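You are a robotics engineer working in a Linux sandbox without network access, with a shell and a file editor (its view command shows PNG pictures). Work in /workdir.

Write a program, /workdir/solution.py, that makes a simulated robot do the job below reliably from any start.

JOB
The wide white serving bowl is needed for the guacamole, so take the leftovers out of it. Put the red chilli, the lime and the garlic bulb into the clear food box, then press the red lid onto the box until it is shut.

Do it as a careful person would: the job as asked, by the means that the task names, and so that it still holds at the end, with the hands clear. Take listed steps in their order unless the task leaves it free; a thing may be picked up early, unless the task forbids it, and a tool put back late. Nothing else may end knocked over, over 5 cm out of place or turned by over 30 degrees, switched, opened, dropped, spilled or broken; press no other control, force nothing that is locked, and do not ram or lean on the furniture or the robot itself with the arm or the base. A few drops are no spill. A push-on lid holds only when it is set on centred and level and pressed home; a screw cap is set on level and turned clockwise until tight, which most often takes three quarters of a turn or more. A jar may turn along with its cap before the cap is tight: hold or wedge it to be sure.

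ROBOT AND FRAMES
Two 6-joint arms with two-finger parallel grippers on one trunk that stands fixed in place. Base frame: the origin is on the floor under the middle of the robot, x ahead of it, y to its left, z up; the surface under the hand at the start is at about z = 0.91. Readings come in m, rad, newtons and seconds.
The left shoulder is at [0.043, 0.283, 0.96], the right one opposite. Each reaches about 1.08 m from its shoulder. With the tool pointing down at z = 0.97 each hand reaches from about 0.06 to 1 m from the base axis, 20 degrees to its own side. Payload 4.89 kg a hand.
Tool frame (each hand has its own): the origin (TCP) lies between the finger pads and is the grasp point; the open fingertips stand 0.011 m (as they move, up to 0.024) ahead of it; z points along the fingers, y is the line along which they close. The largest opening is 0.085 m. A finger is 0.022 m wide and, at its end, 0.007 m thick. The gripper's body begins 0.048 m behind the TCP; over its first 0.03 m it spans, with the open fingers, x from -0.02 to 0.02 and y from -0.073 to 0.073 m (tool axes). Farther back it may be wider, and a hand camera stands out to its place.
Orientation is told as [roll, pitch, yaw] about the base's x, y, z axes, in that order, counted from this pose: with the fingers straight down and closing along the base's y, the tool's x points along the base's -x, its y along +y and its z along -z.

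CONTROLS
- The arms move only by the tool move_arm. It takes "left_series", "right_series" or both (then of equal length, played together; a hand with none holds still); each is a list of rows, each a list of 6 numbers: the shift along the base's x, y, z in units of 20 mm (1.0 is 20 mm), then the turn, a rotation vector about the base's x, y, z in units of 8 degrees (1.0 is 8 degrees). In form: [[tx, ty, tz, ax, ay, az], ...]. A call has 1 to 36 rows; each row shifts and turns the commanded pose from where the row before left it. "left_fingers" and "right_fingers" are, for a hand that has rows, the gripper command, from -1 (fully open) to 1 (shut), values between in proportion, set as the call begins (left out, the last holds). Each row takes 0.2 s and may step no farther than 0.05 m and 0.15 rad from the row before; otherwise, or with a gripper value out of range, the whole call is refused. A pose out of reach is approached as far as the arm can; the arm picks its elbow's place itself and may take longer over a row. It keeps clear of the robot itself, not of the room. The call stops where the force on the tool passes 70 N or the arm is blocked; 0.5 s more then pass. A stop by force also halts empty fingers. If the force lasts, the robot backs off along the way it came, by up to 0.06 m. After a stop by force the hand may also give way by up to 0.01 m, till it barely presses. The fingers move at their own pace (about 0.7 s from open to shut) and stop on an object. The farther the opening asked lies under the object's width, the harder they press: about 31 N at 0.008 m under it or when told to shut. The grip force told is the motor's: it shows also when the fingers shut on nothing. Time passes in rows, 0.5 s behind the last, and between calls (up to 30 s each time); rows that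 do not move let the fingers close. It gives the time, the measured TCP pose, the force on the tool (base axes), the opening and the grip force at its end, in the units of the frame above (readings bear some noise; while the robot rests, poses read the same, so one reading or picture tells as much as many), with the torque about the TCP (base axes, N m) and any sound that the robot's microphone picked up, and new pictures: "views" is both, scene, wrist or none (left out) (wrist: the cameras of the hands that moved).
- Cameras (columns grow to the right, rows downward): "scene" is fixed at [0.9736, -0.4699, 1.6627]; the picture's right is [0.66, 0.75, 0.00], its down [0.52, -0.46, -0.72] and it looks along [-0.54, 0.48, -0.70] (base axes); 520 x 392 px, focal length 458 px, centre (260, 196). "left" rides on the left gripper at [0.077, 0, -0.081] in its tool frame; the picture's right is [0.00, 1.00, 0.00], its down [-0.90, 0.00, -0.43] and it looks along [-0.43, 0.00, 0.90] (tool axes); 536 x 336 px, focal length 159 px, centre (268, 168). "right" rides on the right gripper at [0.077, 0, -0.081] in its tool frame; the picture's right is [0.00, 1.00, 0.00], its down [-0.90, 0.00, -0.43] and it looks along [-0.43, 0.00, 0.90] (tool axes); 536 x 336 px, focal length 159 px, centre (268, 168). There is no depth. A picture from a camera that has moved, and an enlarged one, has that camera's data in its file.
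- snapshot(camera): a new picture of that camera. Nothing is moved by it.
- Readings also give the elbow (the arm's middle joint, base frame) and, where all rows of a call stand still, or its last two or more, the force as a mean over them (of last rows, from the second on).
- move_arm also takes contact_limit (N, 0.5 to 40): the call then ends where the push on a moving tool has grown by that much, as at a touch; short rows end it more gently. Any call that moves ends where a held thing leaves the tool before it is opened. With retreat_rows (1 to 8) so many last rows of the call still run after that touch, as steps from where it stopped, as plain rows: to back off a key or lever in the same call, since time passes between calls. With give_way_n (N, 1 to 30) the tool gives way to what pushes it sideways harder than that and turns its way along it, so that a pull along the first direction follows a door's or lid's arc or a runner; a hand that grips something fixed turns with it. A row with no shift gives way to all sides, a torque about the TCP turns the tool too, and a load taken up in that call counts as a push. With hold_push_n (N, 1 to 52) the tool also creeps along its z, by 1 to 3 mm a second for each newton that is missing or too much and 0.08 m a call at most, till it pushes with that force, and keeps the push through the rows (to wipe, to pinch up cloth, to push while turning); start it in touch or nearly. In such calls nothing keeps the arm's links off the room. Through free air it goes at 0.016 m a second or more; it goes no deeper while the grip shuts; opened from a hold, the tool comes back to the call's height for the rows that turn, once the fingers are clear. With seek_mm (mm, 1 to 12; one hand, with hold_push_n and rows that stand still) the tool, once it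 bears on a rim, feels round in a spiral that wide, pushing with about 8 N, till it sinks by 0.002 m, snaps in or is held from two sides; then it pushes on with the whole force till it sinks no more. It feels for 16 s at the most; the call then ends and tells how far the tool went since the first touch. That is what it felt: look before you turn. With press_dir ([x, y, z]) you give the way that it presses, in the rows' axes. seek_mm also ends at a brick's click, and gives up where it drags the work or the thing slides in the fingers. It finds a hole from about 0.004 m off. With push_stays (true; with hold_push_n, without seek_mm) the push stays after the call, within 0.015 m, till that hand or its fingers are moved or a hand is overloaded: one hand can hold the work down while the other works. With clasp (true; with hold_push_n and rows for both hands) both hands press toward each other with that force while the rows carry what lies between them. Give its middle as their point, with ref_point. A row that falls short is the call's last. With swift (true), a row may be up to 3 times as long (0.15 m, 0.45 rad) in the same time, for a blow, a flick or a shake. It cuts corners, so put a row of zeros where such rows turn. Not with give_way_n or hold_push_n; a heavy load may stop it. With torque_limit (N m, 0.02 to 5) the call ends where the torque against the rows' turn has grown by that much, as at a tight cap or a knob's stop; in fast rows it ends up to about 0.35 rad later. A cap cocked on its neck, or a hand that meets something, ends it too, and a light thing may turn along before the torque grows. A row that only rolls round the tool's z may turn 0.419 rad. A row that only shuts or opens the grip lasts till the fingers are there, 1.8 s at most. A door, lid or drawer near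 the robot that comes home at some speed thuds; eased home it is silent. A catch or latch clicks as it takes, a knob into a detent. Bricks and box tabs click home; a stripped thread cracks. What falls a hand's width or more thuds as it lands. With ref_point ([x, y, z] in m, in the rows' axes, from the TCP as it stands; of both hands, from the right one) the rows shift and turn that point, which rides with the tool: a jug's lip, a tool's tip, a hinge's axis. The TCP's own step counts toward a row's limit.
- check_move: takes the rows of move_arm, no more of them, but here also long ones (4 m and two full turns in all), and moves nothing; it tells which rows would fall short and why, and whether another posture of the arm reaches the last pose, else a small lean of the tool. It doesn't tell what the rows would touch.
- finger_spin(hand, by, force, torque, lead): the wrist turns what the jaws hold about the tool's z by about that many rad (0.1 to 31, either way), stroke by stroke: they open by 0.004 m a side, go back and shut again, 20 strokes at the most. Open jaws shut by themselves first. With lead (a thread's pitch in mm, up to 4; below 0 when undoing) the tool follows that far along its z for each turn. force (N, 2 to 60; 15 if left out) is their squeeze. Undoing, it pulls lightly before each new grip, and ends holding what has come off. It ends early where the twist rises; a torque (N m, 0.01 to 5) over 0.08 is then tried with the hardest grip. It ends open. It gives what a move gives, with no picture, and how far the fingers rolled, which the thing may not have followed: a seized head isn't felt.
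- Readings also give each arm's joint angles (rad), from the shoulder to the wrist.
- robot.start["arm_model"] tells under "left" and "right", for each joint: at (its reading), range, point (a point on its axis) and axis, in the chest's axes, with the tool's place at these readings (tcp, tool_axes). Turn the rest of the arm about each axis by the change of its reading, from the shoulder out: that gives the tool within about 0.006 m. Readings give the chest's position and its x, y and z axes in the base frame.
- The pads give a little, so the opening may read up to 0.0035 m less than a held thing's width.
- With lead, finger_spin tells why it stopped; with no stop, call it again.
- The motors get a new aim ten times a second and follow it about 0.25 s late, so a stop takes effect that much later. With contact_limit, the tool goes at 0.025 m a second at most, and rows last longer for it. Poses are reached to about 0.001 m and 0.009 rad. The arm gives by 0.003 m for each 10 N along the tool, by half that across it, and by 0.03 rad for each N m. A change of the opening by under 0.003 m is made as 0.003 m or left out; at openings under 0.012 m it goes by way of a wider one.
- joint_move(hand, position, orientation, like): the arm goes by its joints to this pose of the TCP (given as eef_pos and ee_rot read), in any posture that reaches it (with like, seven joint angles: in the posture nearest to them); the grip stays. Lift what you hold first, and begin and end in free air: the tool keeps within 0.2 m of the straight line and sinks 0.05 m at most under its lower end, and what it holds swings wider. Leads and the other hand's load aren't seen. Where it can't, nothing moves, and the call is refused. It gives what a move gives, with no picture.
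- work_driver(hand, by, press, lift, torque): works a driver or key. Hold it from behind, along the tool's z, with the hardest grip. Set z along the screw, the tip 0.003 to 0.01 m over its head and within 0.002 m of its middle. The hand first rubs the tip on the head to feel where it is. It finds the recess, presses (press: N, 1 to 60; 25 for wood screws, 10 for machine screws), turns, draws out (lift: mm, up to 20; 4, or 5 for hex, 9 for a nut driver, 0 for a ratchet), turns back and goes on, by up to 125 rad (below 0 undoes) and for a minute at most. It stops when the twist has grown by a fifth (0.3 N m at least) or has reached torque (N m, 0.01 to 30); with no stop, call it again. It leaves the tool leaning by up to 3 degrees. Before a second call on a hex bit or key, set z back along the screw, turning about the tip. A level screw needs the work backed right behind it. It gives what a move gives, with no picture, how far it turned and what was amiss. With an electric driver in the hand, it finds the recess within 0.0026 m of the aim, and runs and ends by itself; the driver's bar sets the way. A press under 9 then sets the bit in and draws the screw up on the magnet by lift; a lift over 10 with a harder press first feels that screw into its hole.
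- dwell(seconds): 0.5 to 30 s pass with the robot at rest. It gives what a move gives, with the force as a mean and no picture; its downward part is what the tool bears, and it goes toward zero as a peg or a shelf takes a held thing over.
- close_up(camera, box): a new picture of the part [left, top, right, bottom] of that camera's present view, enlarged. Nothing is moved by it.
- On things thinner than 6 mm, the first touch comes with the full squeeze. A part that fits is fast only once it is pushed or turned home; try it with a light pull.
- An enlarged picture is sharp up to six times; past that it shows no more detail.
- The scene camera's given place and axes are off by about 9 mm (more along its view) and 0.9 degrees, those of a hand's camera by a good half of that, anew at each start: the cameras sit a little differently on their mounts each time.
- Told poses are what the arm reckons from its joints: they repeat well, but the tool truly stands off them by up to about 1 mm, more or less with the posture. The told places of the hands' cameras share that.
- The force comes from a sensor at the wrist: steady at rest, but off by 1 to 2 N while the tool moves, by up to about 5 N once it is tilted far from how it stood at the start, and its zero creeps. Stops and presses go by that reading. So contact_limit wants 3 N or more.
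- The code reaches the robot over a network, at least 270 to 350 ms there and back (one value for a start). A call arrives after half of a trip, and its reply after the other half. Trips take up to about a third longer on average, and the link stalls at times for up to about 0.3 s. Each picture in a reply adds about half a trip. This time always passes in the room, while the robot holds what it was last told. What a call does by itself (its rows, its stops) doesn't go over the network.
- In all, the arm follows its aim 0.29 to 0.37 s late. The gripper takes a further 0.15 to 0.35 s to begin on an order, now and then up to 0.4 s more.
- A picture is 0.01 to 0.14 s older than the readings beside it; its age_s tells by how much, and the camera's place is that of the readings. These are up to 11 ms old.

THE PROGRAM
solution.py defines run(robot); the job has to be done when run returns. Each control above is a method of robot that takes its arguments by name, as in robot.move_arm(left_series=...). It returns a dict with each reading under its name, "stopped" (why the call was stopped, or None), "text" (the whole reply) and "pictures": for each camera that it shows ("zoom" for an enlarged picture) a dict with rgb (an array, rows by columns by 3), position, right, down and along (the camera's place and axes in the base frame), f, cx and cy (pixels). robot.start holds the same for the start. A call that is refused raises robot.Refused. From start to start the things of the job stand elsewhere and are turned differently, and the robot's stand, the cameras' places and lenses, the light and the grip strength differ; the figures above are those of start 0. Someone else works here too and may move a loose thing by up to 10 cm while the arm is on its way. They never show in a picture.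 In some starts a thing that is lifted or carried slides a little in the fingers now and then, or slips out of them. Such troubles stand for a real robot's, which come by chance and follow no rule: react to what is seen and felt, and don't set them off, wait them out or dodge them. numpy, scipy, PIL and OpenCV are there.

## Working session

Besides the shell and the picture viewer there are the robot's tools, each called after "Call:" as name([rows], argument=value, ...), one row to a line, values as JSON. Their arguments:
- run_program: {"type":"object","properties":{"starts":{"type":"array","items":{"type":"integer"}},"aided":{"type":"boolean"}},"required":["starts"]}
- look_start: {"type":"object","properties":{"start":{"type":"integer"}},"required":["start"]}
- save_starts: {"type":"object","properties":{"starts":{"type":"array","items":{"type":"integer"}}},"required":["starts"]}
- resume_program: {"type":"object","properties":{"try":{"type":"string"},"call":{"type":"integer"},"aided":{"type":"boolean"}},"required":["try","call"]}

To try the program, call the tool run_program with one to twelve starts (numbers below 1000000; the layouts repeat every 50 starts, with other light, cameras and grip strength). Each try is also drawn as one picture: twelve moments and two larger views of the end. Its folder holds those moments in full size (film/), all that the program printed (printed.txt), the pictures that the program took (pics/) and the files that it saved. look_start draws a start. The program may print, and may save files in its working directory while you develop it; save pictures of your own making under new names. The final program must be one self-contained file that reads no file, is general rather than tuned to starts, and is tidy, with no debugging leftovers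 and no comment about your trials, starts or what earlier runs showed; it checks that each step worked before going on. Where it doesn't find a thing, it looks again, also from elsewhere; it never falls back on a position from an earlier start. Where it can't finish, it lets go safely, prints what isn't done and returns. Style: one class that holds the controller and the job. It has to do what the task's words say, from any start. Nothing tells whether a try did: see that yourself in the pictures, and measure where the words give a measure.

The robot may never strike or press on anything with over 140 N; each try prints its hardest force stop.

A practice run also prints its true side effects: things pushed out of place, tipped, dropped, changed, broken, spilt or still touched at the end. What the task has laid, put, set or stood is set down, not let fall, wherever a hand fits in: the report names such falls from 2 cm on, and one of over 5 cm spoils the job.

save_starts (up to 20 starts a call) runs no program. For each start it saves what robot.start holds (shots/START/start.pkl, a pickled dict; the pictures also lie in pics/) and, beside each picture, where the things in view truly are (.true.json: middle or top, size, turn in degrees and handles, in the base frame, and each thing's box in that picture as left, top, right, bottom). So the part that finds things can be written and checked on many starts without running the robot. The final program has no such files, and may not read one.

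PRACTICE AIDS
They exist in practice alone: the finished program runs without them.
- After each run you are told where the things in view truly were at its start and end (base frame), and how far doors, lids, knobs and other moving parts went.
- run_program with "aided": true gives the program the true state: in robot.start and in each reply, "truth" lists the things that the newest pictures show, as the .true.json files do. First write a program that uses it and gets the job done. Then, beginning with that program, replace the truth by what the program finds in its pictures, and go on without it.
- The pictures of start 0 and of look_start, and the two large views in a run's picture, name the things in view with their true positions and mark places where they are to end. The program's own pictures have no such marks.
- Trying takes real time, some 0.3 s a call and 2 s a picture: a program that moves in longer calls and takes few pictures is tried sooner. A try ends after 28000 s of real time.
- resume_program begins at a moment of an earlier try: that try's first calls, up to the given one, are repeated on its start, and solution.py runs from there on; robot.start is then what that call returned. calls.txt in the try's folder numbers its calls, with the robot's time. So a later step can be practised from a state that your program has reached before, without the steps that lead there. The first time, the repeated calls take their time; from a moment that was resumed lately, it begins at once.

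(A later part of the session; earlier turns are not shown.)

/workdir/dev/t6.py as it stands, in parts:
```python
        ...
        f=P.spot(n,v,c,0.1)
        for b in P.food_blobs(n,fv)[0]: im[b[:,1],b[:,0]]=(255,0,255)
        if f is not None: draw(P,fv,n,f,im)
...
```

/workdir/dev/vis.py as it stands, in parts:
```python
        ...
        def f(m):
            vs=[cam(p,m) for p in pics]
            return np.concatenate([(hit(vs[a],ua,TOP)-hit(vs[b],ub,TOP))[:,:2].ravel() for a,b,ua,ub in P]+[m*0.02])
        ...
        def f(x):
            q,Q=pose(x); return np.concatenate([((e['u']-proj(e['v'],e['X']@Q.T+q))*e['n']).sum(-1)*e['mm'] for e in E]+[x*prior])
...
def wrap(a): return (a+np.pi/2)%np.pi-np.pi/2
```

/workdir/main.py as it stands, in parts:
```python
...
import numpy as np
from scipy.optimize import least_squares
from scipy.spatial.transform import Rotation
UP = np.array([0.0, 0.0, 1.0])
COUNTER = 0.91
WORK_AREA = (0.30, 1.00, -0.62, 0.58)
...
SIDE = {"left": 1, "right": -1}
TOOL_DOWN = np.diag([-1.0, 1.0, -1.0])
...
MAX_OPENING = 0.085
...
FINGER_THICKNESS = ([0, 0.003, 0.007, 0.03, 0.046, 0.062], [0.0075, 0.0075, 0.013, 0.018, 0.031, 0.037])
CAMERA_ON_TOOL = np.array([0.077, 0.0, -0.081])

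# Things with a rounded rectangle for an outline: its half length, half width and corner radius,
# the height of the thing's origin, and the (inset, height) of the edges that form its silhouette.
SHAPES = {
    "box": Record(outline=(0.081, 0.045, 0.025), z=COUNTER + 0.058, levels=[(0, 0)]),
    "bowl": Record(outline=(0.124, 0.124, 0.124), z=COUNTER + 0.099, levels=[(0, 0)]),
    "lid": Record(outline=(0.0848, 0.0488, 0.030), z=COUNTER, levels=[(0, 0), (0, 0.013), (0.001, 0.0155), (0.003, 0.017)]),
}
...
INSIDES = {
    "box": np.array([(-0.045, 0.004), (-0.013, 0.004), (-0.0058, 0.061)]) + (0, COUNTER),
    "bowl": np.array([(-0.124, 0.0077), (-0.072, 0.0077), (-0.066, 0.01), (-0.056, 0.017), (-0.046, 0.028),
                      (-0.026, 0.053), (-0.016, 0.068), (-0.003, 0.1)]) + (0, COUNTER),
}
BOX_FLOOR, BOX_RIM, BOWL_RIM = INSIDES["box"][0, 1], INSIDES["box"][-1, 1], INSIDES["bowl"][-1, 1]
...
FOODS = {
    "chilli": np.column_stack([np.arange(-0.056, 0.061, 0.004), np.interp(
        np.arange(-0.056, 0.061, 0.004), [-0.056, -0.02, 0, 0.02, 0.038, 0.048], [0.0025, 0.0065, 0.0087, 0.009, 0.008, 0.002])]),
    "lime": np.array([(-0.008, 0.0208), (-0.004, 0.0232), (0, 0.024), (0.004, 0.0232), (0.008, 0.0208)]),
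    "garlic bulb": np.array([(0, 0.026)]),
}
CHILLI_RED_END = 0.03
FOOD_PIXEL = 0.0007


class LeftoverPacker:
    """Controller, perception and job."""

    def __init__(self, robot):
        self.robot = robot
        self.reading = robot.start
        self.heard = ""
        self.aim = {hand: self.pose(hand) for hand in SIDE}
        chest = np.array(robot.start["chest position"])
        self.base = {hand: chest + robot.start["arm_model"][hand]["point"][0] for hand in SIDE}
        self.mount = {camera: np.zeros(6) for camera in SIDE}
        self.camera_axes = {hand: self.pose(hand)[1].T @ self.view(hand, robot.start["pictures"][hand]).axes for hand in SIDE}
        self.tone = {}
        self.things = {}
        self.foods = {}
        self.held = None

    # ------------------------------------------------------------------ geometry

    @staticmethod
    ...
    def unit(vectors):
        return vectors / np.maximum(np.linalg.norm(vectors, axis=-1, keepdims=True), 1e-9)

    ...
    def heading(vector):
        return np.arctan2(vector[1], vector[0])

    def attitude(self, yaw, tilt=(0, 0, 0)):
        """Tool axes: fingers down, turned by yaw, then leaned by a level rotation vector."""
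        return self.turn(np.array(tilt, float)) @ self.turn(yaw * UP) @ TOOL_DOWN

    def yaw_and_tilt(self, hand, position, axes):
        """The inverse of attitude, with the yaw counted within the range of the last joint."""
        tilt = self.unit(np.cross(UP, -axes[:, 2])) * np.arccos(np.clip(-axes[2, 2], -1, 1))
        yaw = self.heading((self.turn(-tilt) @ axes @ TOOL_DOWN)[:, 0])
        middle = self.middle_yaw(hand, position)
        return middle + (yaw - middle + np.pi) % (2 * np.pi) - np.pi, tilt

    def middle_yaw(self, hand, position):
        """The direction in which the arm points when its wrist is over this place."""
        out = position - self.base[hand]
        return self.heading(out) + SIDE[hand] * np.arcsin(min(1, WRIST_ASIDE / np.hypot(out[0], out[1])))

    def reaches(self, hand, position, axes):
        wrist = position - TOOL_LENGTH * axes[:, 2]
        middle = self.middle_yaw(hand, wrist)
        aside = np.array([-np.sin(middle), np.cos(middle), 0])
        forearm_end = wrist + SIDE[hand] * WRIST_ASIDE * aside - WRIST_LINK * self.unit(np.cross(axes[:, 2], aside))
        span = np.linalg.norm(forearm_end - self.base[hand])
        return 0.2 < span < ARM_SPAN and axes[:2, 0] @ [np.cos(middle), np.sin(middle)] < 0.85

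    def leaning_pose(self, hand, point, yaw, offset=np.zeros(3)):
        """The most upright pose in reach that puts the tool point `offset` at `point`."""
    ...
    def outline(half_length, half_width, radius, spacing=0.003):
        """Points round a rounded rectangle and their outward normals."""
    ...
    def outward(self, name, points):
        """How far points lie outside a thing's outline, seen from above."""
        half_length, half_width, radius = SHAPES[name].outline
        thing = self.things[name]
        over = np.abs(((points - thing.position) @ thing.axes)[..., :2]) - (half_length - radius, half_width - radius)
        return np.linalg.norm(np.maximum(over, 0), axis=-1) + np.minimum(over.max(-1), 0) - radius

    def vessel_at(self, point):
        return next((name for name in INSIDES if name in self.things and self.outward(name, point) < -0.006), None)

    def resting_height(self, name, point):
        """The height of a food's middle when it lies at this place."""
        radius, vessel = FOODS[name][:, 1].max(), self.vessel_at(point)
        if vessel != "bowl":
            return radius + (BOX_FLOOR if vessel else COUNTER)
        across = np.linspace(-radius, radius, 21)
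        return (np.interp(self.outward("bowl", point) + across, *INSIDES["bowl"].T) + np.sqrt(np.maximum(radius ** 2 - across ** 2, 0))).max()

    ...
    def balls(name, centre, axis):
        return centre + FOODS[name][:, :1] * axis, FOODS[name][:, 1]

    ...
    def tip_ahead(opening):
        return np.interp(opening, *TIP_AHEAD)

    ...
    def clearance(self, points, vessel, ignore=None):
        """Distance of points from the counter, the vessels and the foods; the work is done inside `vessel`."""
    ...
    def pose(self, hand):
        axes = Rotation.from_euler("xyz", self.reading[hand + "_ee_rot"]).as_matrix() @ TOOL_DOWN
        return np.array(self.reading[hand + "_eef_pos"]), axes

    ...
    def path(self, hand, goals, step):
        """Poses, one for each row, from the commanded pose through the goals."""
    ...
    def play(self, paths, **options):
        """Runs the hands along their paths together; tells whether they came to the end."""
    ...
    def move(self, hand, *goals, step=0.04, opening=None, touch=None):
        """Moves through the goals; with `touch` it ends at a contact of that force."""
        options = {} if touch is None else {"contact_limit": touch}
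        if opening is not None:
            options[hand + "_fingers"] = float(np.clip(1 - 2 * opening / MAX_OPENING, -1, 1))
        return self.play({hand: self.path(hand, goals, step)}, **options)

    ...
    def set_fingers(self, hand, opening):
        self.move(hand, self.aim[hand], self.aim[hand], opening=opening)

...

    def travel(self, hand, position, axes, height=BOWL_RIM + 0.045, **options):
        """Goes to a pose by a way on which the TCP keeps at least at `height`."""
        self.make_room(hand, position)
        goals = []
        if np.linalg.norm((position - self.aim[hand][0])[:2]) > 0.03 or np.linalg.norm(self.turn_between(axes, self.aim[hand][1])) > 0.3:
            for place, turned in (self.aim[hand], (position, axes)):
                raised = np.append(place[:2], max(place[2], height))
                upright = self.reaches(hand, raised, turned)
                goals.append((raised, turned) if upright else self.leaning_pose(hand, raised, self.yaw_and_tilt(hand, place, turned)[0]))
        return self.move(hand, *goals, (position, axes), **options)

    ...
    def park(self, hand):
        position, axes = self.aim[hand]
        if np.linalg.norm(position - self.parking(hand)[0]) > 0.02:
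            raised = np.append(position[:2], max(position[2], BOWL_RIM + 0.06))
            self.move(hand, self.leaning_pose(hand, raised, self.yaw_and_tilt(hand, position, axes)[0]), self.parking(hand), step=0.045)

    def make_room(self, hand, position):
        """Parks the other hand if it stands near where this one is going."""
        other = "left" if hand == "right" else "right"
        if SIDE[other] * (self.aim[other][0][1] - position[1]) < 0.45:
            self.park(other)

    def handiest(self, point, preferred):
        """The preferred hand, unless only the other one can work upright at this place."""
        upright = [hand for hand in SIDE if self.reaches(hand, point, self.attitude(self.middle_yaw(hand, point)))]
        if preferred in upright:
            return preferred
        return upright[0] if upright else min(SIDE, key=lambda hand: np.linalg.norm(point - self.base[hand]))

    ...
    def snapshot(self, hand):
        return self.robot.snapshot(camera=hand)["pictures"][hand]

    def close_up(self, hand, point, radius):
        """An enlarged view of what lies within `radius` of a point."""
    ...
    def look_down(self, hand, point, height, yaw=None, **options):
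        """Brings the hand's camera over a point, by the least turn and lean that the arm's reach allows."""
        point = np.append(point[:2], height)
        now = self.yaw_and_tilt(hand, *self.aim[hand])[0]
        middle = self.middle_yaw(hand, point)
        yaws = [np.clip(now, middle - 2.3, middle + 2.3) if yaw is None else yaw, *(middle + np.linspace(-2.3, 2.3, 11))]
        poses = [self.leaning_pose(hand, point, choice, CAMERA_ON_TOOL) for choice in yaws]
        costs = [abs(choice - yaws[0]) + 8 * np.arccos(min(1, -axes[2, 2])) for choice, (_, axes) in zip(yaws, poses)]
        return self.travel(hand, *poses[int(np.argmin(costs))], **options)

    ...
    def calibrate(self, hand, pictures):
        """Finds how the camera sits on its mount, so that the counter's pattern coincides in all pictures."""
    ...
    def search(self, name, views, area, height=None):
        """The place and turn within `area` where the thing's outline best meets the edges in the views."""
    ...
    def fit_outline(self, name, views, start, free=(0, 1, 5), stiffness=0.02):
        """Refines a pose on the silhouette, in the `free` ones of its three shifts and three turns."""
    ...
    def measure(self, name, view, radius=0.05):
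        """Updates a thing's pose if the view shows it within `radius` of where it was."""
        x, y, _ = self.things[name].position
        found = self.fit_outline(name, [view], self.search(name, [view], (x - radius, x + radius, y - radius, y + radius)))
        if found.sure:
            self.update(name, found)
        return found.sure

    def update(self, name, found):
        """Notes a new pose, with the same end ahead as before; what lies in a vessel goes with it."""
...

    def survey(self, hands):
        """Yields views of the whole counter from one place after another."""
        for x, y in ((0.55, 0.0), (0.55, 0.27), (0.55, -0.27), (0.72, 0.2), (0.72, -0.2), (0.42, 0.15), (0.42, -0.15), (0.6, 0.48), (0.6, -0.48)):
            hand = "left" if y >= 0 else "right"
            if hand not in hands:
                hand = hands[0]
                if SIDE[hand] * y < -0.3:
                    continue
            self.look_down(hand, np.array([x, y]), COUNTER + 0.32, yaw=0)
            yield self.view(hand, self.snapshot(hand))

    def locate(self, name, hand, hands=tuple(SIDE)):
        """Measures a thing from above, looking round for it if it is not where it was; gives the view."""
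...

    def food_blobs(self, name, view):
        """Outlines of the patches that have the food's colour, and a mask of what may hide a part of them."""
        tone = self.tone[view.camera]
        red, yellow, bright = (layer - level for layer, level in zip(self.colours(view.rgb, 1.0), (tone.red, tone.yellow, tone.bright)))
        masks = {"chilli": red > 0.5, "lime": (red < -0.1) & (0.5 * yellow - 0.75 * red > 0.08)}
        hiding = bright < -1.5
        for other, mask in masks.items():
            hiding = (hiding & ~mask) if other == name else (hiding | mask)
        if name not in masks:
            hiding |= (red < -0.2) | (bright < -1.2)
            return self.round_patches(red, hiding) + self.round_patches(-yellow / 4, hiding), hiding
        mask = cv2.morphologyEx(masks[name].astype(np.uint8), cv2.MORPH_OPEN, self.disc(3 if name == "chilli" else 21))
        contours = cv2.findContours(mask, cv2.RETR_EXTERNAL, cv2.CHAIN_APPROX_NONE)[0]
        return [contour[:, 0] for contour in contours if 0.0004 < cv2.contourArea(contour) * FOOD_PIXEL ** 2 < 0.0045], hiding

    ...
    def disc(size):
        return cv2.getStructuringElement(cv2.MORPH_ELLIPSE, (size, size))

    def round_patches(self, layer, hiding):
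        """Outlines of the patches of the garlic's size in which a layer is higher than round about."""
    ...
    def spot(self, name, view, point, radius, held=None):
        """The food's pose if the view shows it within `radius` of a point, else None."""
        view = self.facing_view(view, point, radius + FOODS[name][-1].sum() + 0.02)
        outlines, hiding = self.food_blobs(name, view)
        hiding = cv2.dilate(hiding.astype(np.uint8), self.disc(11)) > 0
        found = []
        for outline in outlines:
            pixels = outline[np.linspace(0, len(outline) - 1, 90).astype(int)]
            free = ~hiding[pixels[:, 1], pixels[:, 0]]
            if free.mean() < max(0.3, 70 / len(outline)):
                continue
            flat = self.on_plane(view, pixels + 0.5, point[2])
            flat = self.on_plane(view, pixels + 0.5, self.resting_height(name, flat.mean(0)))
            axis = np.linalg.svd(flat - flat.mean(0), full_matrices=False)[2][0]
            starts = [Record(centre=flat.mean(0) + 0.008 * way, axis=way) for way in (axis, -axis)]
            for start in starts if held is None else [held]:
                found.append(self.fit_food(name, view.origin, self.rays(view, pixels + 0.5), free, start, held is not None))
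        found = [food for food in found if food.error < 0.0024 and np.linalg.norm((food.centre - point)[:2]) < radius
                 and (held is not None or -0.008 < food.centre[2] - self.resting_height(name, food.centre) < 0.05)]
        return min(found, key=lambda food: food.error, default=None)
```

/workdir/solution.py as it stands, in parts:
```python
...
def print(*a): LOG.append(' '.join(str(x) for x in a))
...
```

View /workdir/v/a.png

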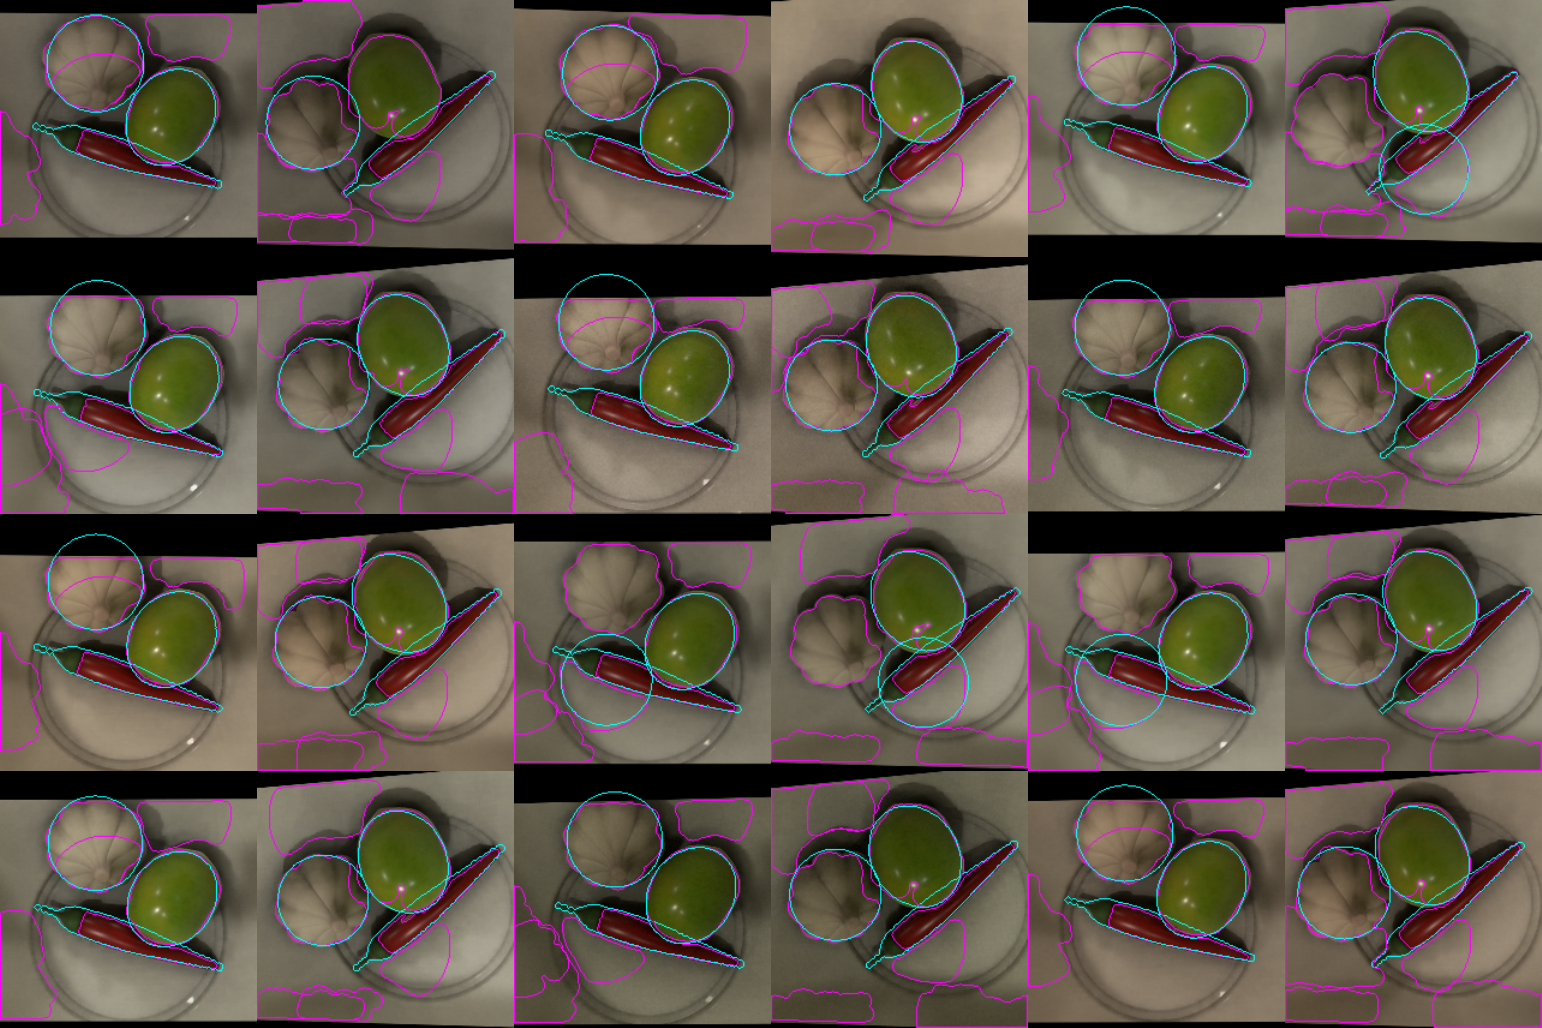

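```bash
cd /workdir && python3 - <<'EOF'
s=open('main.py').read()
s=s.replace('''    def food_blobs(self, name, view):''','''    def food_blobs(self, name, view, in_bowl):''')
s=s.replace('''            return self.round_patches(red, hiding) + self.round_patches(-yellow / 4, hiding), hiding
        mask = cv2.morphologyEx(masks[name].astype(np.uint8), cv2.MORPH_OPEN, self.disc(3 if name == "chilli" else 21))
''','''            return self.round_patches(red if in_bowl else -yellow / 4, hiding), hiding
        mask = binary_fill_holes(masks[name]).astype(np.uint8)
        mask = cv2.morphologyEx(mask, cv2.MORPH_OPEN, self.disc(3 if name == "chilli" else 21))
''')
s=s.replace('''from scipy.optimize import''','''from scipy.ndimage import binary_fill_holes
from scipy.optimize import''')
s=s.replace('''        outlines, hiding = self.food_blobs(name, view)
''','''        in_bowl = self.vessel_at(point) == "bowl"
        outlines, hiding = self.food_blobs(name, view, in_bowl)
''')
s=s.replace('''        found = [food for food in found if food.error < 0.0024 and np.linalg.norm((food.centre - point)[:2]) < radius
                 and (held is not None or -0.008 < food.centre[2] - self.resting_height(name, food.centre) < 0.05)]
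''','''        found = [food for food in found if food.error < 0.0024 and np.linalg.norm((food.centre - point)[:2]) < radius]
        if held is None:
            found = [food for food in found if (self.vessel_at(food.centre) == "bowl") == in_bowl
                     and -0.008 < food.centre[2] - self.resting_height(name, food.centre) < 0.05]
''')
s=s.replace('''CAMERA_ON_TOOL = np.array([0.077, 0.0, -0.081])
''','''CAMERA_ON_TOOL = np.array([0.077, 0.0, -0.081])
CLEAR_SIGHT = CAMERA_ON_TOOL - (0.02, 0, 0)
FINGER_HALF_WIDTH = 0.011
''')
s=s.replace("poses = [self.leaning_pose(hand, point, choice, CAMERA_ON_TOOL) for choice in yaws]","poses = [self.leaning_pose(hand, point, choice, CLEAR_SIGHT) for choice in yaws]")
s=s.replace('''    def travel(self, hand, position, axes, height=BOWL_RIM + 0.045, **options):
        """Goes to a pose by a way on which the TCP keeps at least at `height`."""
        self.make_room(hand, position)
        goals = []
''','''    def travel(self, hand, position, axes, **options):
        """Goes to a pose by a way on which the hand and its load pass over everything."""
        self.make_room(hand, position)
        goals, height = [], BOWL_RIM + (0.045 if self.held is None else 0.07)
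''')
s=s.replace("BOWL_RIM + 0.06))\n            self.move(hand, self.leaning","BOWL_RIM + 0.07))\n            self.move(hand, self.leaning")
s+='''
    def note_foods(self, vessel, hand):
        """Notes the foods that the camera sees in a vessel."""
        middle = np.append(self.things[vessel].position[:2], COUNTER + 0.025)
        view = self.close_up(hand, middle, 0.095)
        seen = {name: self.spot(name, view, middle, 0.085) for name in FOODS if self.held is None or name != self.held.name}
        seen = {name: food for name, food in seen.items() if food is not None and self.vessel_at(food.centre) == vessel}
        self.foods.update(seen)
        return seen

    def inspect(self, vessel, hand):
        self.locate(vessel, hand)
        return self.note_foods(vessel, hand)

    def find_food(self, name, first):
        """Looks for a food in the vessels, beginning with `first`, then on the counter, then all over again from other sides."""
        lost_at = self.foods.pop(name).centre if name in self.foods else None
        for turn in (0, 1.3):
            for vessel in sorted(INSIDES, key=lambda vessel: vessel != first):
                self.inspect(vessel, "left")
                if name not in self.foods and turn:
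                    middle = self.middle_yaw("left", self.things[vessel].position)
                    yaw = self.yaw_and_tilt("left", *self.aim["left"])[0]
                    self.look_down("left", self.things[vessel].position, BOWL_RIM + 0.13, yaw - np.copysign(turn, yaw - middle))
                    self.note_foods(vessel, "left")
                if name in self.foods:
                    return
            if self.search_counter(name, lost_at):
                return
        raise RuntimeError(f"the {name} was not found")

    def search_counter(self, name, lost_at):
        """Looks over the open counter, first where the food was last, and confirms each find from close above."""
        for view in self.survey(tuple(SIDE), lost_at):
            under = np.append(view.origin[:2], COUNTER + 0.02)
            for offset in product((-0.13, 0, 0.13), (-0.13, 0, 0.13), (0,)):
                food = None if self.vessel_at(under + offset) == "bowl" else self.spot(name, view, under + offset, 0.13)
                if food is not None:
                    hand = self.handiest(food.centre, view.camera)
                    self.look_down(hand, food.centre, BOWL_RIM + 0.13)
                    food = self.spot(name, self.close_up(hand, food.centre, 0.09), food.centre, 0.04)
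                if food is not None:
                    self.foods[name] = food
                    return True
        return False

    # ------------------------------------------------------------------ handling the foods

    @staticmethod
    def tilts(*degrees):
        """Level rotation vectors of these sizes in many directions, and no tilt at all."""
        return [np.zeros(3)] + [np.radians(size) * np.array([np.cos(way), np.sin(way), 0])
                                for size in degrees for way in np.arange(0, 2 * np.pi, np.pi / (4 if size < 20 else 6))]

    @staticmethod
    def extent(name, food, way):
        """How far a food's body reaches from its middle line in a direction."""
        return (FOODS[name][:, 1] + (name != "chilli") * FOODS[name][:, 0] * (food.axis @ way)).max()

    def plan_grasp(self, name, hand):
        """The grasp within reach that keeps the hand clearest of the vessel and the other foods."""
        food = self.foods[name]
        vessel, thin = self.vessel_at(food.centre), name == "chilli"
        turns = (0, np.pi) if thin else np.arange(0, 2 * np.pi, np.pi / 12)
        places = (0.008, 0.016, 0.024, 0.03) if thin else (0,)
        depths, spares = ((0.006, 0.003), (0.009, 0.014)) if thin else ((0.009,), (0.013, 0.024))
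        best = Record(score=-np.inf)
        for turn, tilt in product(turns, self.tilts(8, 16, 28)):
            axes = self.attitude(self.heading(food.axis) + turn, self.turn(self.heading(food.axis) * UP) @ tilt)
            width = 2 * self.extent(name, food, axes[:, 1])
            awkward = 0.004 * np.linalg.norm(tilt) + 0.15 * width + 0.012 * thin * abs(axes[:, 2] @ food.axis)
            awkward += 0.0003 * abs(self.yaw_and_tilt(hand, food.centre, axes)[0] - self.middle_yaw(hand, food.centre))
            for place, depth, spare in product(places, depths, spares):
                position = food.centre + place * food.axis - (self.tip_ahead(width) - depth) * axes[:, 2]
                score = 0.1 * spare + 0.3 * depth - 0.05 * place - awkward
                if score + GRASP_ROOM < best.score or not all(self.reaches(hand, position - back * axes[:, 2], axes) for back in (0, APPROACH)):
                    continue
                opening = min(width + spare, MAX_OPENING)
                points = np.vstack([self.hand_points(width), *(self.hand_points(opening) - back * UP for back in (0, 0.012, 0.024))])
                room = self.clearance(points @ axes.T + position, vessel, name).min()
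                if score + min(room, GRASP_ROOM) > best.score:
                    best = Record(score=score + min(room, GRASP_ROOM), position=position, axes=axes, opening=opening, width=width, room=room)
        if not np.isfinite(best.score):
            raise RuntimeError(f"the {name} is out of reach")
        return best

    def pick(self, name, hand):
        """Takes a food up; tells whether it is in the hand."""
        food, grasp = self.foods[name], self.plan_grasp(name, hand)
        back = APPROACH * grasp.axes[:, 2]
        self.travel(hand, grasp.position - back, grasp.axes, opening=grasp.opening)
        seen = self.spot(name, self.close_up(hand, food.centre, 0.08), food.centre, 0.01)
        if seen is None:
            return False
        trim = (seen.centre - food.centre) * (0.5, 0.5, 0)
        food.centre, position = food.centre + trim, grasp.position + trim
        self.move(hand, (position - back, grasp.axes), (position, grasp.axes), step=0.005, touch=5)
        if np.linalg.norm(self.pose(hand)[0] - position) < 0.006:
            self.set_fingers(hand, 0)
            if -0.011 < self.opening(hand) - grasp.width < 0.009:
                position, axes = self.pose(hand)
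                self.held = Record(name=name, hand=hand, centre=(food.centre - position) @ axes, axis=food.axis @ axes, width=self.opening(hand))
                free = self.aim[hand][0] + self.way_out(name)
                self.move(hand, (free, grasp.axes), (free - back, grasp.axes), step=0.012)
                return self.still_holding()
            self.set_fingers(hand, grasp.opening)
        self.move(hand, (position - back, grasp.axes), step=0.015)
        return False

    def way_out(self, name):
        """The small shift that brings a food out from under the others."""
        centres, radii = self.balls(name, self.foods[name].centre, self.foods[name].axis)
        shift = 0.004 * UP
        for other, food in self.foods.items():
            if other != name and food.centre[2] > self.foods[name].centre[2] + 0.008:
                aways = (centres - food.centre) * (1, 1, 0)
                overlaps = radii + [self.extent(other, food, way) for way in self.unit(aways)] + 0.003 - np.linalg.norm(aways, axis=1)
                shift = shift + max(0, overlaps.max()) * self.unit(aways[overlaps.argmax()])
        return shift

    def still_holding(self):
        """Checks the grip, and notes where the hand is in case the load has left it."""
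        held = self.held
        if held is None:
            return False
        position, axes = self.pose(held.hand)
        if held.name in FOODS:
            self.foods[held.name] = Record(centre=position + axes @ held.centre, axis=axes @ held.axis)
        if self.opening(held.hand) < 0.45 * held.width:
            self.held = None
        return self.held is not None

    def relief(self, ignore, margin):
        """A function that tells how low a rigid set of points can come over places in the box, keeping a margin sideways."""
        x, y, _ = self.things["box"].position
        grid = self.grid((x - 0.16, x + 0.16, y - 0.16, y + 0.16), 0.001, 0)
        heights = np.where(self.outward("bowl", grid) < 0.008, BOWL_RIM, np.interp(self.outward("box", grid) + margin, *INSIDES["box"].T))
        for name, food in self.foods.items():
            for centre, radius in zip(*self.balls(name, food.centre, food.axis)) if name != ignore else ():
                inside = (radius + margin / 2) ** 2 - ((grid - centre)[..., :2] ** 2).sum(-1)
                heights = np.where(inside > 0, np.maximum(heights, centre[2] + np.sqrt(abs(inside))), heights)

        def lowest(points, places):
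            cells = np.round((places[:, None, :2] + points[:, :2] - grid[0, 0, :2]) / 0.001).astype(int).clip(0, min(heights.shape) - 1)
            return (heights[cells[..., 0], cells[..., 1]] - points[:, 2]).max(1)

        return lowest

    def underside(self, name, axis):
        """Points on the lower half of a food, from its middle."""
        centres, radii = self.balls(name, np.zeros(3), axis)
        dips, ways = ((0.1, 0.8), 4) if name == "chilli" else ((0, 0.3, 0.6, 0.9, 1.2), 14)
        rays = [(np.cos(dip) * np.cos(way), np.cos(dip) * np.sin(way), -np.sin(dip))
                for dip in dips for way in self.heading(axis) + np.arange(ways) * 2 * np.pi / ways] + [(0, 0, -1)]
        return (centres[::2, None] + radii[::2, None, None] * np.array(rays)).reshape(-1, 3)

    def plan_release(self):
        """Where and how to set the held food down: lowest in the box, flat on its floor, and leaving room for what follows."""
        held, box = self.held, self.things["box"]
        name, thin = held.name, held.name == "chilli"
        opening = self.opening(held.hand) + RELEASE_GAP
        hand_points = self.hand_points(opening) - held.centre
        lowest, snug = self.relief(name, 0.003), self.relief(name, 0.001)
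        local = self.grid((-0.004, 0.005, -0.016, 0.017) if thin else (-0.044, 0.045, -0.012, 0.013), 0.002, 0).reshape(-1, 3)
        places = box.position + local @ box.axes.T
        wish = 0.7 * abs(local[:, 1]) if thin else 0.1 * abs(local[:, 0])
        if name == "lime" and "chilli" in self.foods:
            wish = 0.15 * (places - box.position) @ self.foods["chilli"].axis
        turns = [-self.heading(TOOL_DOWN @ held.axis)] if thin else np.pi / 2 + np.radians([0, -15, 15, -30, 30])
        best = Record(cost=np.inf)
        for turn, flip, tilt in product(turns, (0, np.pi), self.tilts(8, 16, 24, 34)):
            axes = self.attitude(self.heading(box.axes[:, 0]) + turn + flip, box.axes @ tilt)
            food_points = self.underside(name, axes @ held.axis)
            heights = np.maximum(lowest(hand_points @ axes.T, places) + 0.002, snug(food_points, places))
            fall = heights + food_points[:, 2].min() - BOX_FLOOR
            perch = snug(food_points, places) + food_points[:, 2].min() - BOX_FLOOR
            costs = fall + 2 * np.maximum(fall - 0.012, 0) + 1.5 * perch - wish + 0.008 * np.linalg.norm(tilt)
            costs += 0.1 * thin * np.linalg.norm(np.cross(axes @ held.axis, box.axes[:, 0]))
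            costs += 0.0005 * abs(self.yaw_and_tilt(held.hand, box.position, axes)[0] - self.yaw_and_tilt(held.hand, *self.aim[held.hand])[0])
            k = costs.argmin()
            position = np.append(places[k, :2], heights[k]) - axes @ held.centre
            over = position + (BOX_RIM + 0.015 - BOX_FLOOR - fall[k]) * UP
            if costs[k] < best.cost and self.reaches(held.hand, position, axes) and self.reaches(held.hand, over, axes):
                best = Record(cost=costs[k], position=position, over=over, axes=axes, opening=opening, fall=fall[k], perch=perch[k], local=local[k])
        if not np.isfinite(best.cost):
            raise RuntimeError("the box is out of reach")
        return best

    def check_grip(self):
        """Measures how the held food lies between the fingers."""
        held = self.held
        position, axes = self.pose(held.hand)
        expected = Record(centre=position + axes @ held.centre, axis=axes @ held.axis)
        seen = self.spot(held.name, self.close_up(held.hand, expected.centre, FOODS[held.name][-1].sum() + 0.02), expected.centre, 0.03, expected)
        if seen is not None:
            held.centre, held.axis = (seen.centre - position) @ axes, seen.axis @ axes

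    def place(self):
        """Sets the held food down in the box."""
        hand, box = self.held.hand, self.things["box"]
        for _ in range(4):
            release = self.plan_release()
            self.look_down(hand, self.things["box"].position, BOX_RIM + 0.19, self.yaw_and_tilt(hand, release.position, release.axes)[0])
            if self.still_holding():
                self.inspect("box", hand)
            if not self.still_holding():
                return
            self.check_grip()
            release, box = self.plan_release(), self.things["box"]
            self.travel(hand, release.over, release.axes)
            if not self.still_holding():
                return
            if self.measure("box", self.close_up(hand, box.position, 0.1)) and np.linalg.norm(self.things["box"].position - box.position) > 0.004:
                continue
            self.move(hand, (release.position, release.axes), step=0.004, touch=3)
            if not self.still_holding():
                break
            if self.pose(hand)[0][2] - release.position[2] + release.fall < 0.02:
                break
            self.move(hand, (release.over, release.axes), step=0.015)
        else:
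            self.move(hand, (release.position, release.axes), step=0.004, touch=3)
        self.set_fingers(hand, release.opening)
        self.held = None
        self.move(hand, (release.over, release.axes), step=0.01)

    def tuck(self, name):
        """Pushes the chilli against a side of the box, or a round food against an end; tells whether that was needed."""
        food, box, thin = self.foods[name], self.things["box"], name == "chilli"
        across = box.axes[:, int(thin)]
        way = across * np.copysign(1, across @ (food.centre - box.position))
        wall = SHAPES["box"].outline[int(thin)] + np.interp(BOX_FLOOR + FOODS[name][:, 1].max(), *INSIDES["box"][1:, ::-1].T)
        slack = wall - way @ (food.centre - box.position) - self.extent(name, food, way)
        if slack + 0.03 * thin * abs(food.axis @ way) < 0.004:
            return False
        hand, opening = self.handiest(food.centre + 0.07 * UP, "left"), 0.03 * thin
        lead = self.extent(name, food, way) + (FINGER_HALF_WIDTH if thin else 0.013)
        lowest = self.relief(None, 0.002)
        starts = food.centre - (lead + np.arange(0.002, 0.022, 0.001))[:, None] * way
        ends = food.centre + (np.linspace(-0.002, slack, 6) - lead)[:, None] * way
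        rest = self.relief(name, 0.002)
        best = Record(cost=np.inf)
        for flip, tilt in product((-np.pi / 2, np.pi / 2), self.tilts(6, 12, 24)):
            axes = self.attitude(self.heading(box.axes[:, 0]) + flip, box.axes @ tilt)
            tip = self.tip_ahead(opening) * axes[:, 2]
            points = self.hand_points(opening) @ axes.T - tip
            heights = np.maximum(lowest(points, starts), rest(points, ends).max()) + 0.002
            heights = np.maximum(heights, BOX_FLOOR + FOODS[name][:, 1].max() - 0.009)
            k = (heights - 0.2 * np.minimum(np.arange(len(starts)) * 0.001, 0.005)).argmin()
            start, end = (np.append(place[:2], heights[k]) - tip for place in (starts[k], ends[-1]))
            over = start + (BOX_RIM + 0.02 - heights[k]) * UP
            cost = heights[k] + 0.01 * np.linalg.norm(tilt)
            cost += 0.0003 * abs(self.yaw_and_tilt(hand, start, axes)[0] - self.yaw_and_tilt(hand, *self.aim[hand])[0])
            if cost < best.cost and all(self.reaches(hand, position, axes) for position in (over, start, end)):
                best = Record(cost=cost, over=over, start=start, end=end, axes=axes, height=heights[k])
        if not np.isfinite(best.cost):
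            return False
        self.travel(hand, best.over, best.axes, opening=opening)
        self.move(hand, (best.start, best.axes), step=0.004, touch=3)
        if self.pose(hand)[0][2] < best.start[2] + 0.004:
            self.move(hand, (np.append(best.end[:2], self.aim[hand][0][2]), best.axes), step=0.002, touch=4)
            self.shift(hand, -0.003 * way)
        self.shift(hand, (best.over[2] - self.aim[hand][0][2]) * UP, step=0.015)
        return True

    def carrier(self, name):
        """The left hand, unless the right one is much nearer to the farther of the food and the box."""
        far = {hand: max(np.linalg.norm((point - self.base[hand])[:2]) for point in (self.foods[name].centre, self.things["box"].position)) for hand in SIDE}
        return "right" if far["left"] > max(0.9, far["right"] + 0.03) else "left"

    def pack(self, name):
        """Brings one food into the box and moves it aside there if others are to follow."""
        self.find_food(name, "bowl")
        for _ in range(8):
            if self.vessel_at(self.foods[name].centre) == "box":
                break
            picked = self.pick(name, self.carrier(name))
            if picked:
                self.place()
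            self.find_food(name, "box" if picked else "bowl")
        if self.vessel_at(self.foods[name].centre) != "box":
            raise RuntimeError(f"the {name} could not be moved")
        self.undone.remove(name)
        for _ in range(3 if set(self.undone) & set(FOODS) else 0):
            if not self.tuck(name):
                break
            self.find_food(name, "box")

    # ------------------------------------------------------------------ the job

    def look_around(self):
        """Calibrates the hand cameras on the counter's pattern and gets a first fix on the box, the bowl and the lid."""
        pictures = {hand: [self.robot.start["pictures"][hand]] for hand in SIDE}
        for stations in LOOKOUTS:
            for x, y, height, yaw in stations:
                self.play({hand: self.path(hand, [(np.array([x, side * y, COUNTER + height]), self.attitude(side * yaw))], 0.045) for hand, side in SIDE.items()})
                for hand in SIDE:
                    pictures[hand].append(self.snapshot(hand))
            if all([self.calibrate(hand, pictures[hand]) for hand in SIDE]):
                break
        views = [self.view(hand, picture) for hand in SIDE for picture in pictures[hand]]
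        for name in SHAPES:
            found = self.search(name, views, WORK_AREA)
            if found.score > 0.55:
                self.things[name] = self.fit_outline(name, views, found)
        for name in INSIDES:
            if name not in self.things:
                self.locate(name, "left")

    def run(self):
        self.look_around()
        for name in FOODS:
            self.pack(name)
        for hand in SIDE:
            self.park(hand)


def run(robot):
    LeftoverPacker(robot).run()
'''
s=s.replace('''FOOD_PIXEL = 0.0007
''','''FOOD_PIXEL = 0.0007
APPROACH, GRASP_ROOM, RELEASE_GAP = 0.1, 0.005, 0.009

# Poses (x, y to the hand's own side, height over the counter, yaw) from which the cameras are calibrated, and spare ones.
LOOKOUTS = (((0.56, 0.24, 0.26, -1.4), (0.52, 0.20, 0.19, 0), (0.56, 0.24, 0.21, 1.4)),
            ((0.50, 0.34, 0.22, 0.7), (0.60, 0.30, 0.24, -0.7), (0.48, 0.24, 0.17, -1.6)))
''')
s=s.replace('''        self.held = None

    # ------------------------------------------------------------------ geometry''','''        self.held = None
        self.undone = [*FOODS, "lid"]

    # ------------------------------------------------------------------ geometry''')
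s=s.replace('''    def survey(self, hands):
        """Yields views of the whole counter from one place after another."""
        for x, y in ((0.55, 0.0), (0.55, 0.27), (0.55, -0.27), (0.72, 0.2), (0.72, -0.2), (0.42, 0.15), (0.42, -0.15), (0.6, 0.48), (0.6, -0.48)):
''','''    def survey(self, hands, first=None):
        """Yields views of the whole counter from one place after another."""
        places = [(0.55, 0.0), (0.55, 0.27), (0.55, -0.27), (0.75, 0.2), (0.75, -0.2), (0.42, 0.15), (0.42, -0.15), (0.6, 0.48), (0.6, -0.48)]
        for x, y in places if first is None else [first[:2], *places]:
''')
open('main.py','w').write(s)
EOF
cat > dev/wrap.py <<'EOF'


# ---- development wrapper
import time as _time, pickle as _pickle
_LOG = open("log.txt", "w")
def _fmt(v):
    if isinstance(v, np.ndarray):
        return str(np.round(v, 4).tolist()) if v.size <= 3 else (f"R(h={np.degrees(np.arctan2(v[1,0],v[0,0])):.1f},z={np.round(v[:,2],2).tolist()})" if v.shape == (3, 3) else f"arr{v.shape}")
    if isinstance(v, Record):
        return "view" if hasattr(v, "rgb") else "{" + " ".join(f"{k}={_fmt(x)}" for k, x in vars(v).items()) + "}"
    if isinstance(v, (float, np.floating)):
        return f"{v:.4f}"
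    if isinstance(v, (tuple, list)):
        return "(" + ",".join(_fmt(x) for x in v[:4]) + ")"
    if isinstance(v, dict):
        return "{" + " ".join(str(k) for k in v) + "}"
    return str(v)
class _Spy:
    def __init__(self, robot):
        self._r = robot; self.start = robot.start; self.Refused = robot.Refused; self.truth = {}; self.n = 0; self.t = 0
    def __getattr__(self, name):
        def call(**kw):
            r = getattr(self._r, name)(**kw); self.n += 1; self.t = r.get("t", self.t)
            for x in r.get("truth") or []:
                key = (x["centre"], x["yaw"], x["tilt"])
                if x["name"] in ("chilli", "lime", "garlic bulb", "food box", "lid", "serving bowl") and self.truth.get(x["name"]) != key:
                    self.truth[x["name"]] = key; print(f"      TRUE {x['name']} {key}", file=_LOG)
            if name == "move_arm":
                h = "left" if "left_series" in kw else "right"
                heard = [l for l in r["text"].splitlines() if l.startswith("heard")]
                print(f"    #{self.n} t={self.t} {h[0]} rows={len(kw[h+'_series'])} {r[h+'_eef_pos']} {r[h+'_ee_rot']} w={r[h+'_width']} F={r[h+'_contact_force']} {str(r['stopped'] or '')[:110]} {heard or ''}", file=_LOG)
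            _LOG.flush()
            return r
        return call
_DUMP = []
def _trace(name):
    inner = getattr(LeftoverPacker, name)
    def outer(self, *a, **k):
        if name in _ENTER:
            print(f"> {name} {_fmt(a)} #{self.robot.n}", file=_LOG)
        out = inner(self, *a, **k)
        print(f"  = {name} {a[0] if a and isinstance(a[0], str) else ''} -> {_fmt(out)}", file=_LOG); _LOG.flush()
        if name in ("spot", "fit_outline") and _SAVE:
            _DUMP.append((name, a, k, out, self.robot.n, dict(self.things), dict(self.robot.truth)))
        return out
    setattr(LeftoverPacker, name, outer)
_SAVE = True
_ENTER = ("pack", "pick", "place", "tuck", "find_food", "search_counter", "take_lid", "lay_lid", "press_lid", "let_go")
for _n in _ENTER + ("spot", "fit_outline", "plan_grasp", "plan_release", "calibrate", "plan_pinch"):
    if hasattr(LeftoverPacker, _n):
        _trace(_n)
def run(robot):
    packer = LeftoverPacker(_Spy(robot))
    try:
        packer.run()
    finally:
        _pickle.dump((packer.tone, packer.mount, _DUMP), open("dump.pkl", "wb"))
        print("sim time", packer.robot.t, "calls", packer.robot.n)
EOF
cat > mk.sh <<'EOF'
#!/bin/sh
cat /workdir/main.py /workdir/dev/wrap.py > /workdir/solution.py && python3 -m py_compile /workdir/solution.py
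EOF
chmod +x mk.sh && ./mk.sh
cd dev && sed -i 's/P.food_blobs(n,fv)/P.food_blobs(n,fv,True)/' t6.py && time python3 t6.py | cut -c1-200 && cat > t9.py <<'EOF'
from t6 import *
import time
for s in (0,21):
  P,D=packer(s); v=P.view('left',D['bowl0z']); c=np.r_[P.things['bowl'].position[:2],0.935]
  for n in m.FOODS: P.foods[n]=P.spot(n,v,c,0.1)
  for n in m.FOODS:
    h=P.carrier(n)
    t=time.time(); g=P.plan_grasp(n,h); f=P.foods[n]; y,tl=P.yaw_and_tilt(h,g.position,g.axes)
    print(n,h,'grasp',round(time.time()-t,1),np.round(g.position-f.centre,4),round(np.degrees(y)),np.round(np.degrees(tl)),round(g.opening,3),round(g.width,3),'room',round(g.room,4),np.round(P.way_out(n),4))
    P.held=Record(name=n,hand=h,centre=(f.centre-g.position)@g.axes,axis=f.axis@g.axes); P.reading[h+'_width']=g.width-0.001
    t=time.time(); r=P.plan_release(); y,tl=P.yaw_and_tilt(h,r.position,r.axes); box=P.things['box']
    print('   release',round(time.time()-t,1),np.round(r.local,3),'fall',round(r.fall,4),'perch',round(r.perch,4),round(np.degrees(y-P.heading(box.axes[:,0]))),np.round(np.degrees(tl@box.axes)),np.round(r.axes@P.held.axis@box.axes,2))
    l=r.local.copy(); ax=r.axes@P.held.axis; ax[2]=0; ax=P.unit(ax); f.axis=ax
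    if n=='chilli': l[1]=np.sign(l[1])*0.022
    if n=='lime': l[0]=np.sign(l[0])*(0.069-P.extent(n,f,box.axes[:,0]))
    f.centre=box.position+box.axes@l; f.centre[2]=m.BOX_FLOOR+m.FOODS[n][:,1].max()
EOF
python3 t9.py
```

```text
0  c [-3 -2 -1] -108 0.2 l [ 2 -2  0] 145 0.7 g [-8  0  5] -68 1.5 c [-2 -1 -1] -108 0.3 l [ 1 -2  1] 139 1.3 g [-8  6  5] -92 1.6
1  c [-2 -2 -1] -108 0.3 l [ 2 -2  0] -34 0.6 g [-7 -1  1] -63 1.1 c [-2 -1 -1] -108 0.9 l [ 2 -2  1] -40 1.1 g [-7  2  0] -88 1.6
2  c [-2 -2 -1] -109 0.4 l [ 3 -2  0] 145 0.6 g [-8  0  9] 103 1.3 c [-3 -4 -1] -109 0.6 l [ 2 -1  2] 139 1.3 g [-6  5  4] 91 1.9
3  c [-3 -4 -1] -109 0.6 l [ 2 -2  0] 146 0.7 g [-9 -1  2] 103 1.0 c [-2 -2 -1] -109 0.4 l [ 1 -2  1] 140 0.9 g [-8  2 -1] 93 1.5
7  c [-3 -1 -1] -108 0.3 l [ 2 -1  0] -36 0.6 g [-8  0  5] 92 1.0 c [-2  0 -1] -108 0.7 l [ 2 -1  1] -41 0.9 g [-7  3  1] 84 1.6
8  c [-2 -2 -1] -108 0.3 l [ 3 -3  0] -35 0.5 g [-8 -2  2] 102 0.9 c [-1 -2 -1] -108 0.7 l [ 2 -2  1] -41 0.9 g [-7  1 -1] 85 1.7
9  c [-2 -2 -1] -108 0.3 l [ 3 -2  0] -35 0.6 g [-8  0  4] 97 1.1 c [-1 -2 -1] -109 0.4 l [ 2 -2  1] -39 1.2 g [-7  3  1] 95 1.6
10  c [-2 -2 -1] -108 0.3 l [ 3 -2  0] 145 0.7 g [-8  0  1] -64 1.0 c [-2 -2 -1] -109 0.5 l [ 2 -2  1] -40 1.0 g [-8  2  0] 92 1.5
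13  c [-2 -2 -1] -108 0.2 l [ 3 -2  0] 146 0.8 g [-8  0  2] 104 1.0 c [-2 -2 -1] -109 0.4 l [ 2 -2  1] 139 1.1 g [-7  3  0] 88 1.5
21  c [-2 -2 -1] -108 0.3 l [ 3 -2  0] 144 0.7 g [-8 -1  1] 112 1.0 c [-1  0 -1] -108 0.7 l [ 2 -2  1] -43 1.0 g [-7  2 -1] 88 1.4
35  c [-2  0 -1] -108 0.3 l [ 2 -1  0] 145 0.7 g [-9  1  3] -73 0.9 c [-2 -1 -1] -109 0.4 l [ 1 -1  2] 138 1.2 g [-8  4  1] 85 1.6
40  c [-2 -3 -1] -108 0.2 l [ 3 -3  0] 146 0.7 g [-8 -1  6] -79 1.1 c [-2 -3 -1] -109 0.4 l [ 2 -3  1] 140 1.0 g [-7  3  3] -85 1.5
chilli left grasp 1.1 [-0.     -0.0168  0.0179] -108 [ 5. 15. -0.] 0.027 0.018 room -0.0032 [ 0.0074 -0.0041  0.004 ]
   release 0.1 [-0.004  0.     0.   ] fall 0.0155 perch 0.0 -180 [0. 0. 0.] [-1.    0.   -0.01]
lime left grasp 0.8 [ 0.0026 -0.0018  0.0109] 25 [ 9. 13. -0.] 0.079 0.055 room 0.0048 [0.0014 0.0019 0.004 ]
   release 3.1 [0.018 0.012 0.   ] fall 0.0133 perch 0.0133 -105 [0. 0. 0.] [ 0.93  0.25 -0.27]
garlic bulb left grasp 0.9 [ 0.0015 -0.0007  0.0119] 22 [ 3.  7. -0.] 0.076 0.052 room 0.0039 [0.    0.    0.004]
   release 1.7 [-0.024 -0.008  0.   ] fall 0.0165 perch 0.0165 -90 [0. 0. 0.] [-1.   0.   0.1]
chilli left grasp 0.9 [-0.0001 -0.0168  0.0181] -108 [ 5. 15. -0.] 0.027 0.018 room -0.0035 [ 0.0076 -0.0043  0.004 ]
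   release 0.1 [ 0.002 -0.01   0.   ] fall 0.0119 perch 0.0 0 [-12. -21.   0.] [0.94 0.04 0.35]
lime right grasp 0.5 [ 0.0005 -0.003   0.0105] 69 [16.  2. -0.] 0.081 0.057 room 0.0045 [0.0002 0.0002 0.004 ]
   release 3.4 [0.022 0.008 0.   ] fall 0.0 perch 0.0 -75 [-0. -8.  0.] [ 1.    0.02 -0.06]
garlic bulb right grasp 0.9 [0.    0.    0.012] 22 [ 0. -0.  0.] 0.076 0.052 room 0.0033 [0.    0.    0.004]
   release 2.0 [-0.024  0.004  0.   ] fall 0.0063 perch 0.0 60 [0. 8. 0.] [-0.86  0.5   0.12]
real	0m10.962s
user	0m10.512s
sys	0m0.461s
```

Call:
run_program(starts=[0], aided=true)

```text
start 0: the program crashed; ended at 126 s after 65 calls; force stops 0; side effects: none; picture: runs/009_start0/film.png
truly, at the start (base frame, m): chilli middle [0.694, 0.204, 0.928], turned -108.0 degrees; food box middle [0.652, -0.096, 0.94], turned 95.0 degrees; lime middle [0.665, 0.227, 0.941], turned -34.0 degrees; garlic bulb middle [0.645, 0.183, 0.948], turned -41.0 degrees; lid middle [0.63, -0.341, 0.918], turned -90.0 degrees; serving bowl middle [0.69, 0.2, 0.96], turned -90.0 degrees; black phone middle [0.828, -0.254, 0.914], turned -85.0 degrees
truly, at the end (base frame, m): chilli middle [0.683, 0.185, 0.928], turned -109.0 degrees; food box middle [0.652, -0.096, 0.94], turned 95.0 degrees; lime middle [0.663, 0.23, 0.942], turned -30.0 degrees; garlic bulb middle [0.645, 0.184, 0.948], turned -39.0 degrees; serving bowl middle [0.69, 0.2, 0.96], turned -90.0 degrees; dab of avocado pulp middle [0.972, 0.124, 0.938], turned -90.0 degrees; fork middle [0.79, 0.57, 0.921], turned -90.0 degrees; potato masher middle [0.71, 0.57, 0.94], turned -90.0 degrees; third worktop cupboard drawer middle [0.635, 0.11, 0.761], slid to 0.0 (shut 0.0, open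 0.34); scored avocado cube middle [0.955, -0.011, 0.95], turned 103.0 degrees; blue glass mixing bowl middle [1.057, 0.131, 0.964], turned -90.0 degrees; scored avocado cube middle [0.944, -0.036, 0.951], turned 103.0 degrees; lid middle [0.63, -0.341, 0.918], turned -90.0 degrees; scored avocado cube middle [0.975, -0.03, 0.95], turned 103.0 degrees; scored avocado cube middle [0.942, -0.059, 0.953], turned 103.0 degrees; big avocado half middle [0.964, -0.053, 0.955], turned 103.0 degrees
truly, parts that move: third worktop cupboard drawer slides from 0 (shut) to 340 (open) mm: 0 at the start, 0 to 0 on the way, 0 at the end
sim time 125.2 calls 65
Traceback (most recent call last):
  File "solution.py", line 1064, in run
    packer.run()
    ~~~~~~~~~~^^
  File "solution.py", line 1003, in run
    self.pack(name)
    ~~~~~~~~~^^^^^^
  File "solution.py", line 1050, in outer
    out = inner(self, *a, **k)
  File "solution.py", line 972, in pack
    raise RuntimeError(f"the {name} could not be moved")
RuntimeError: the chilli could not be moved
```

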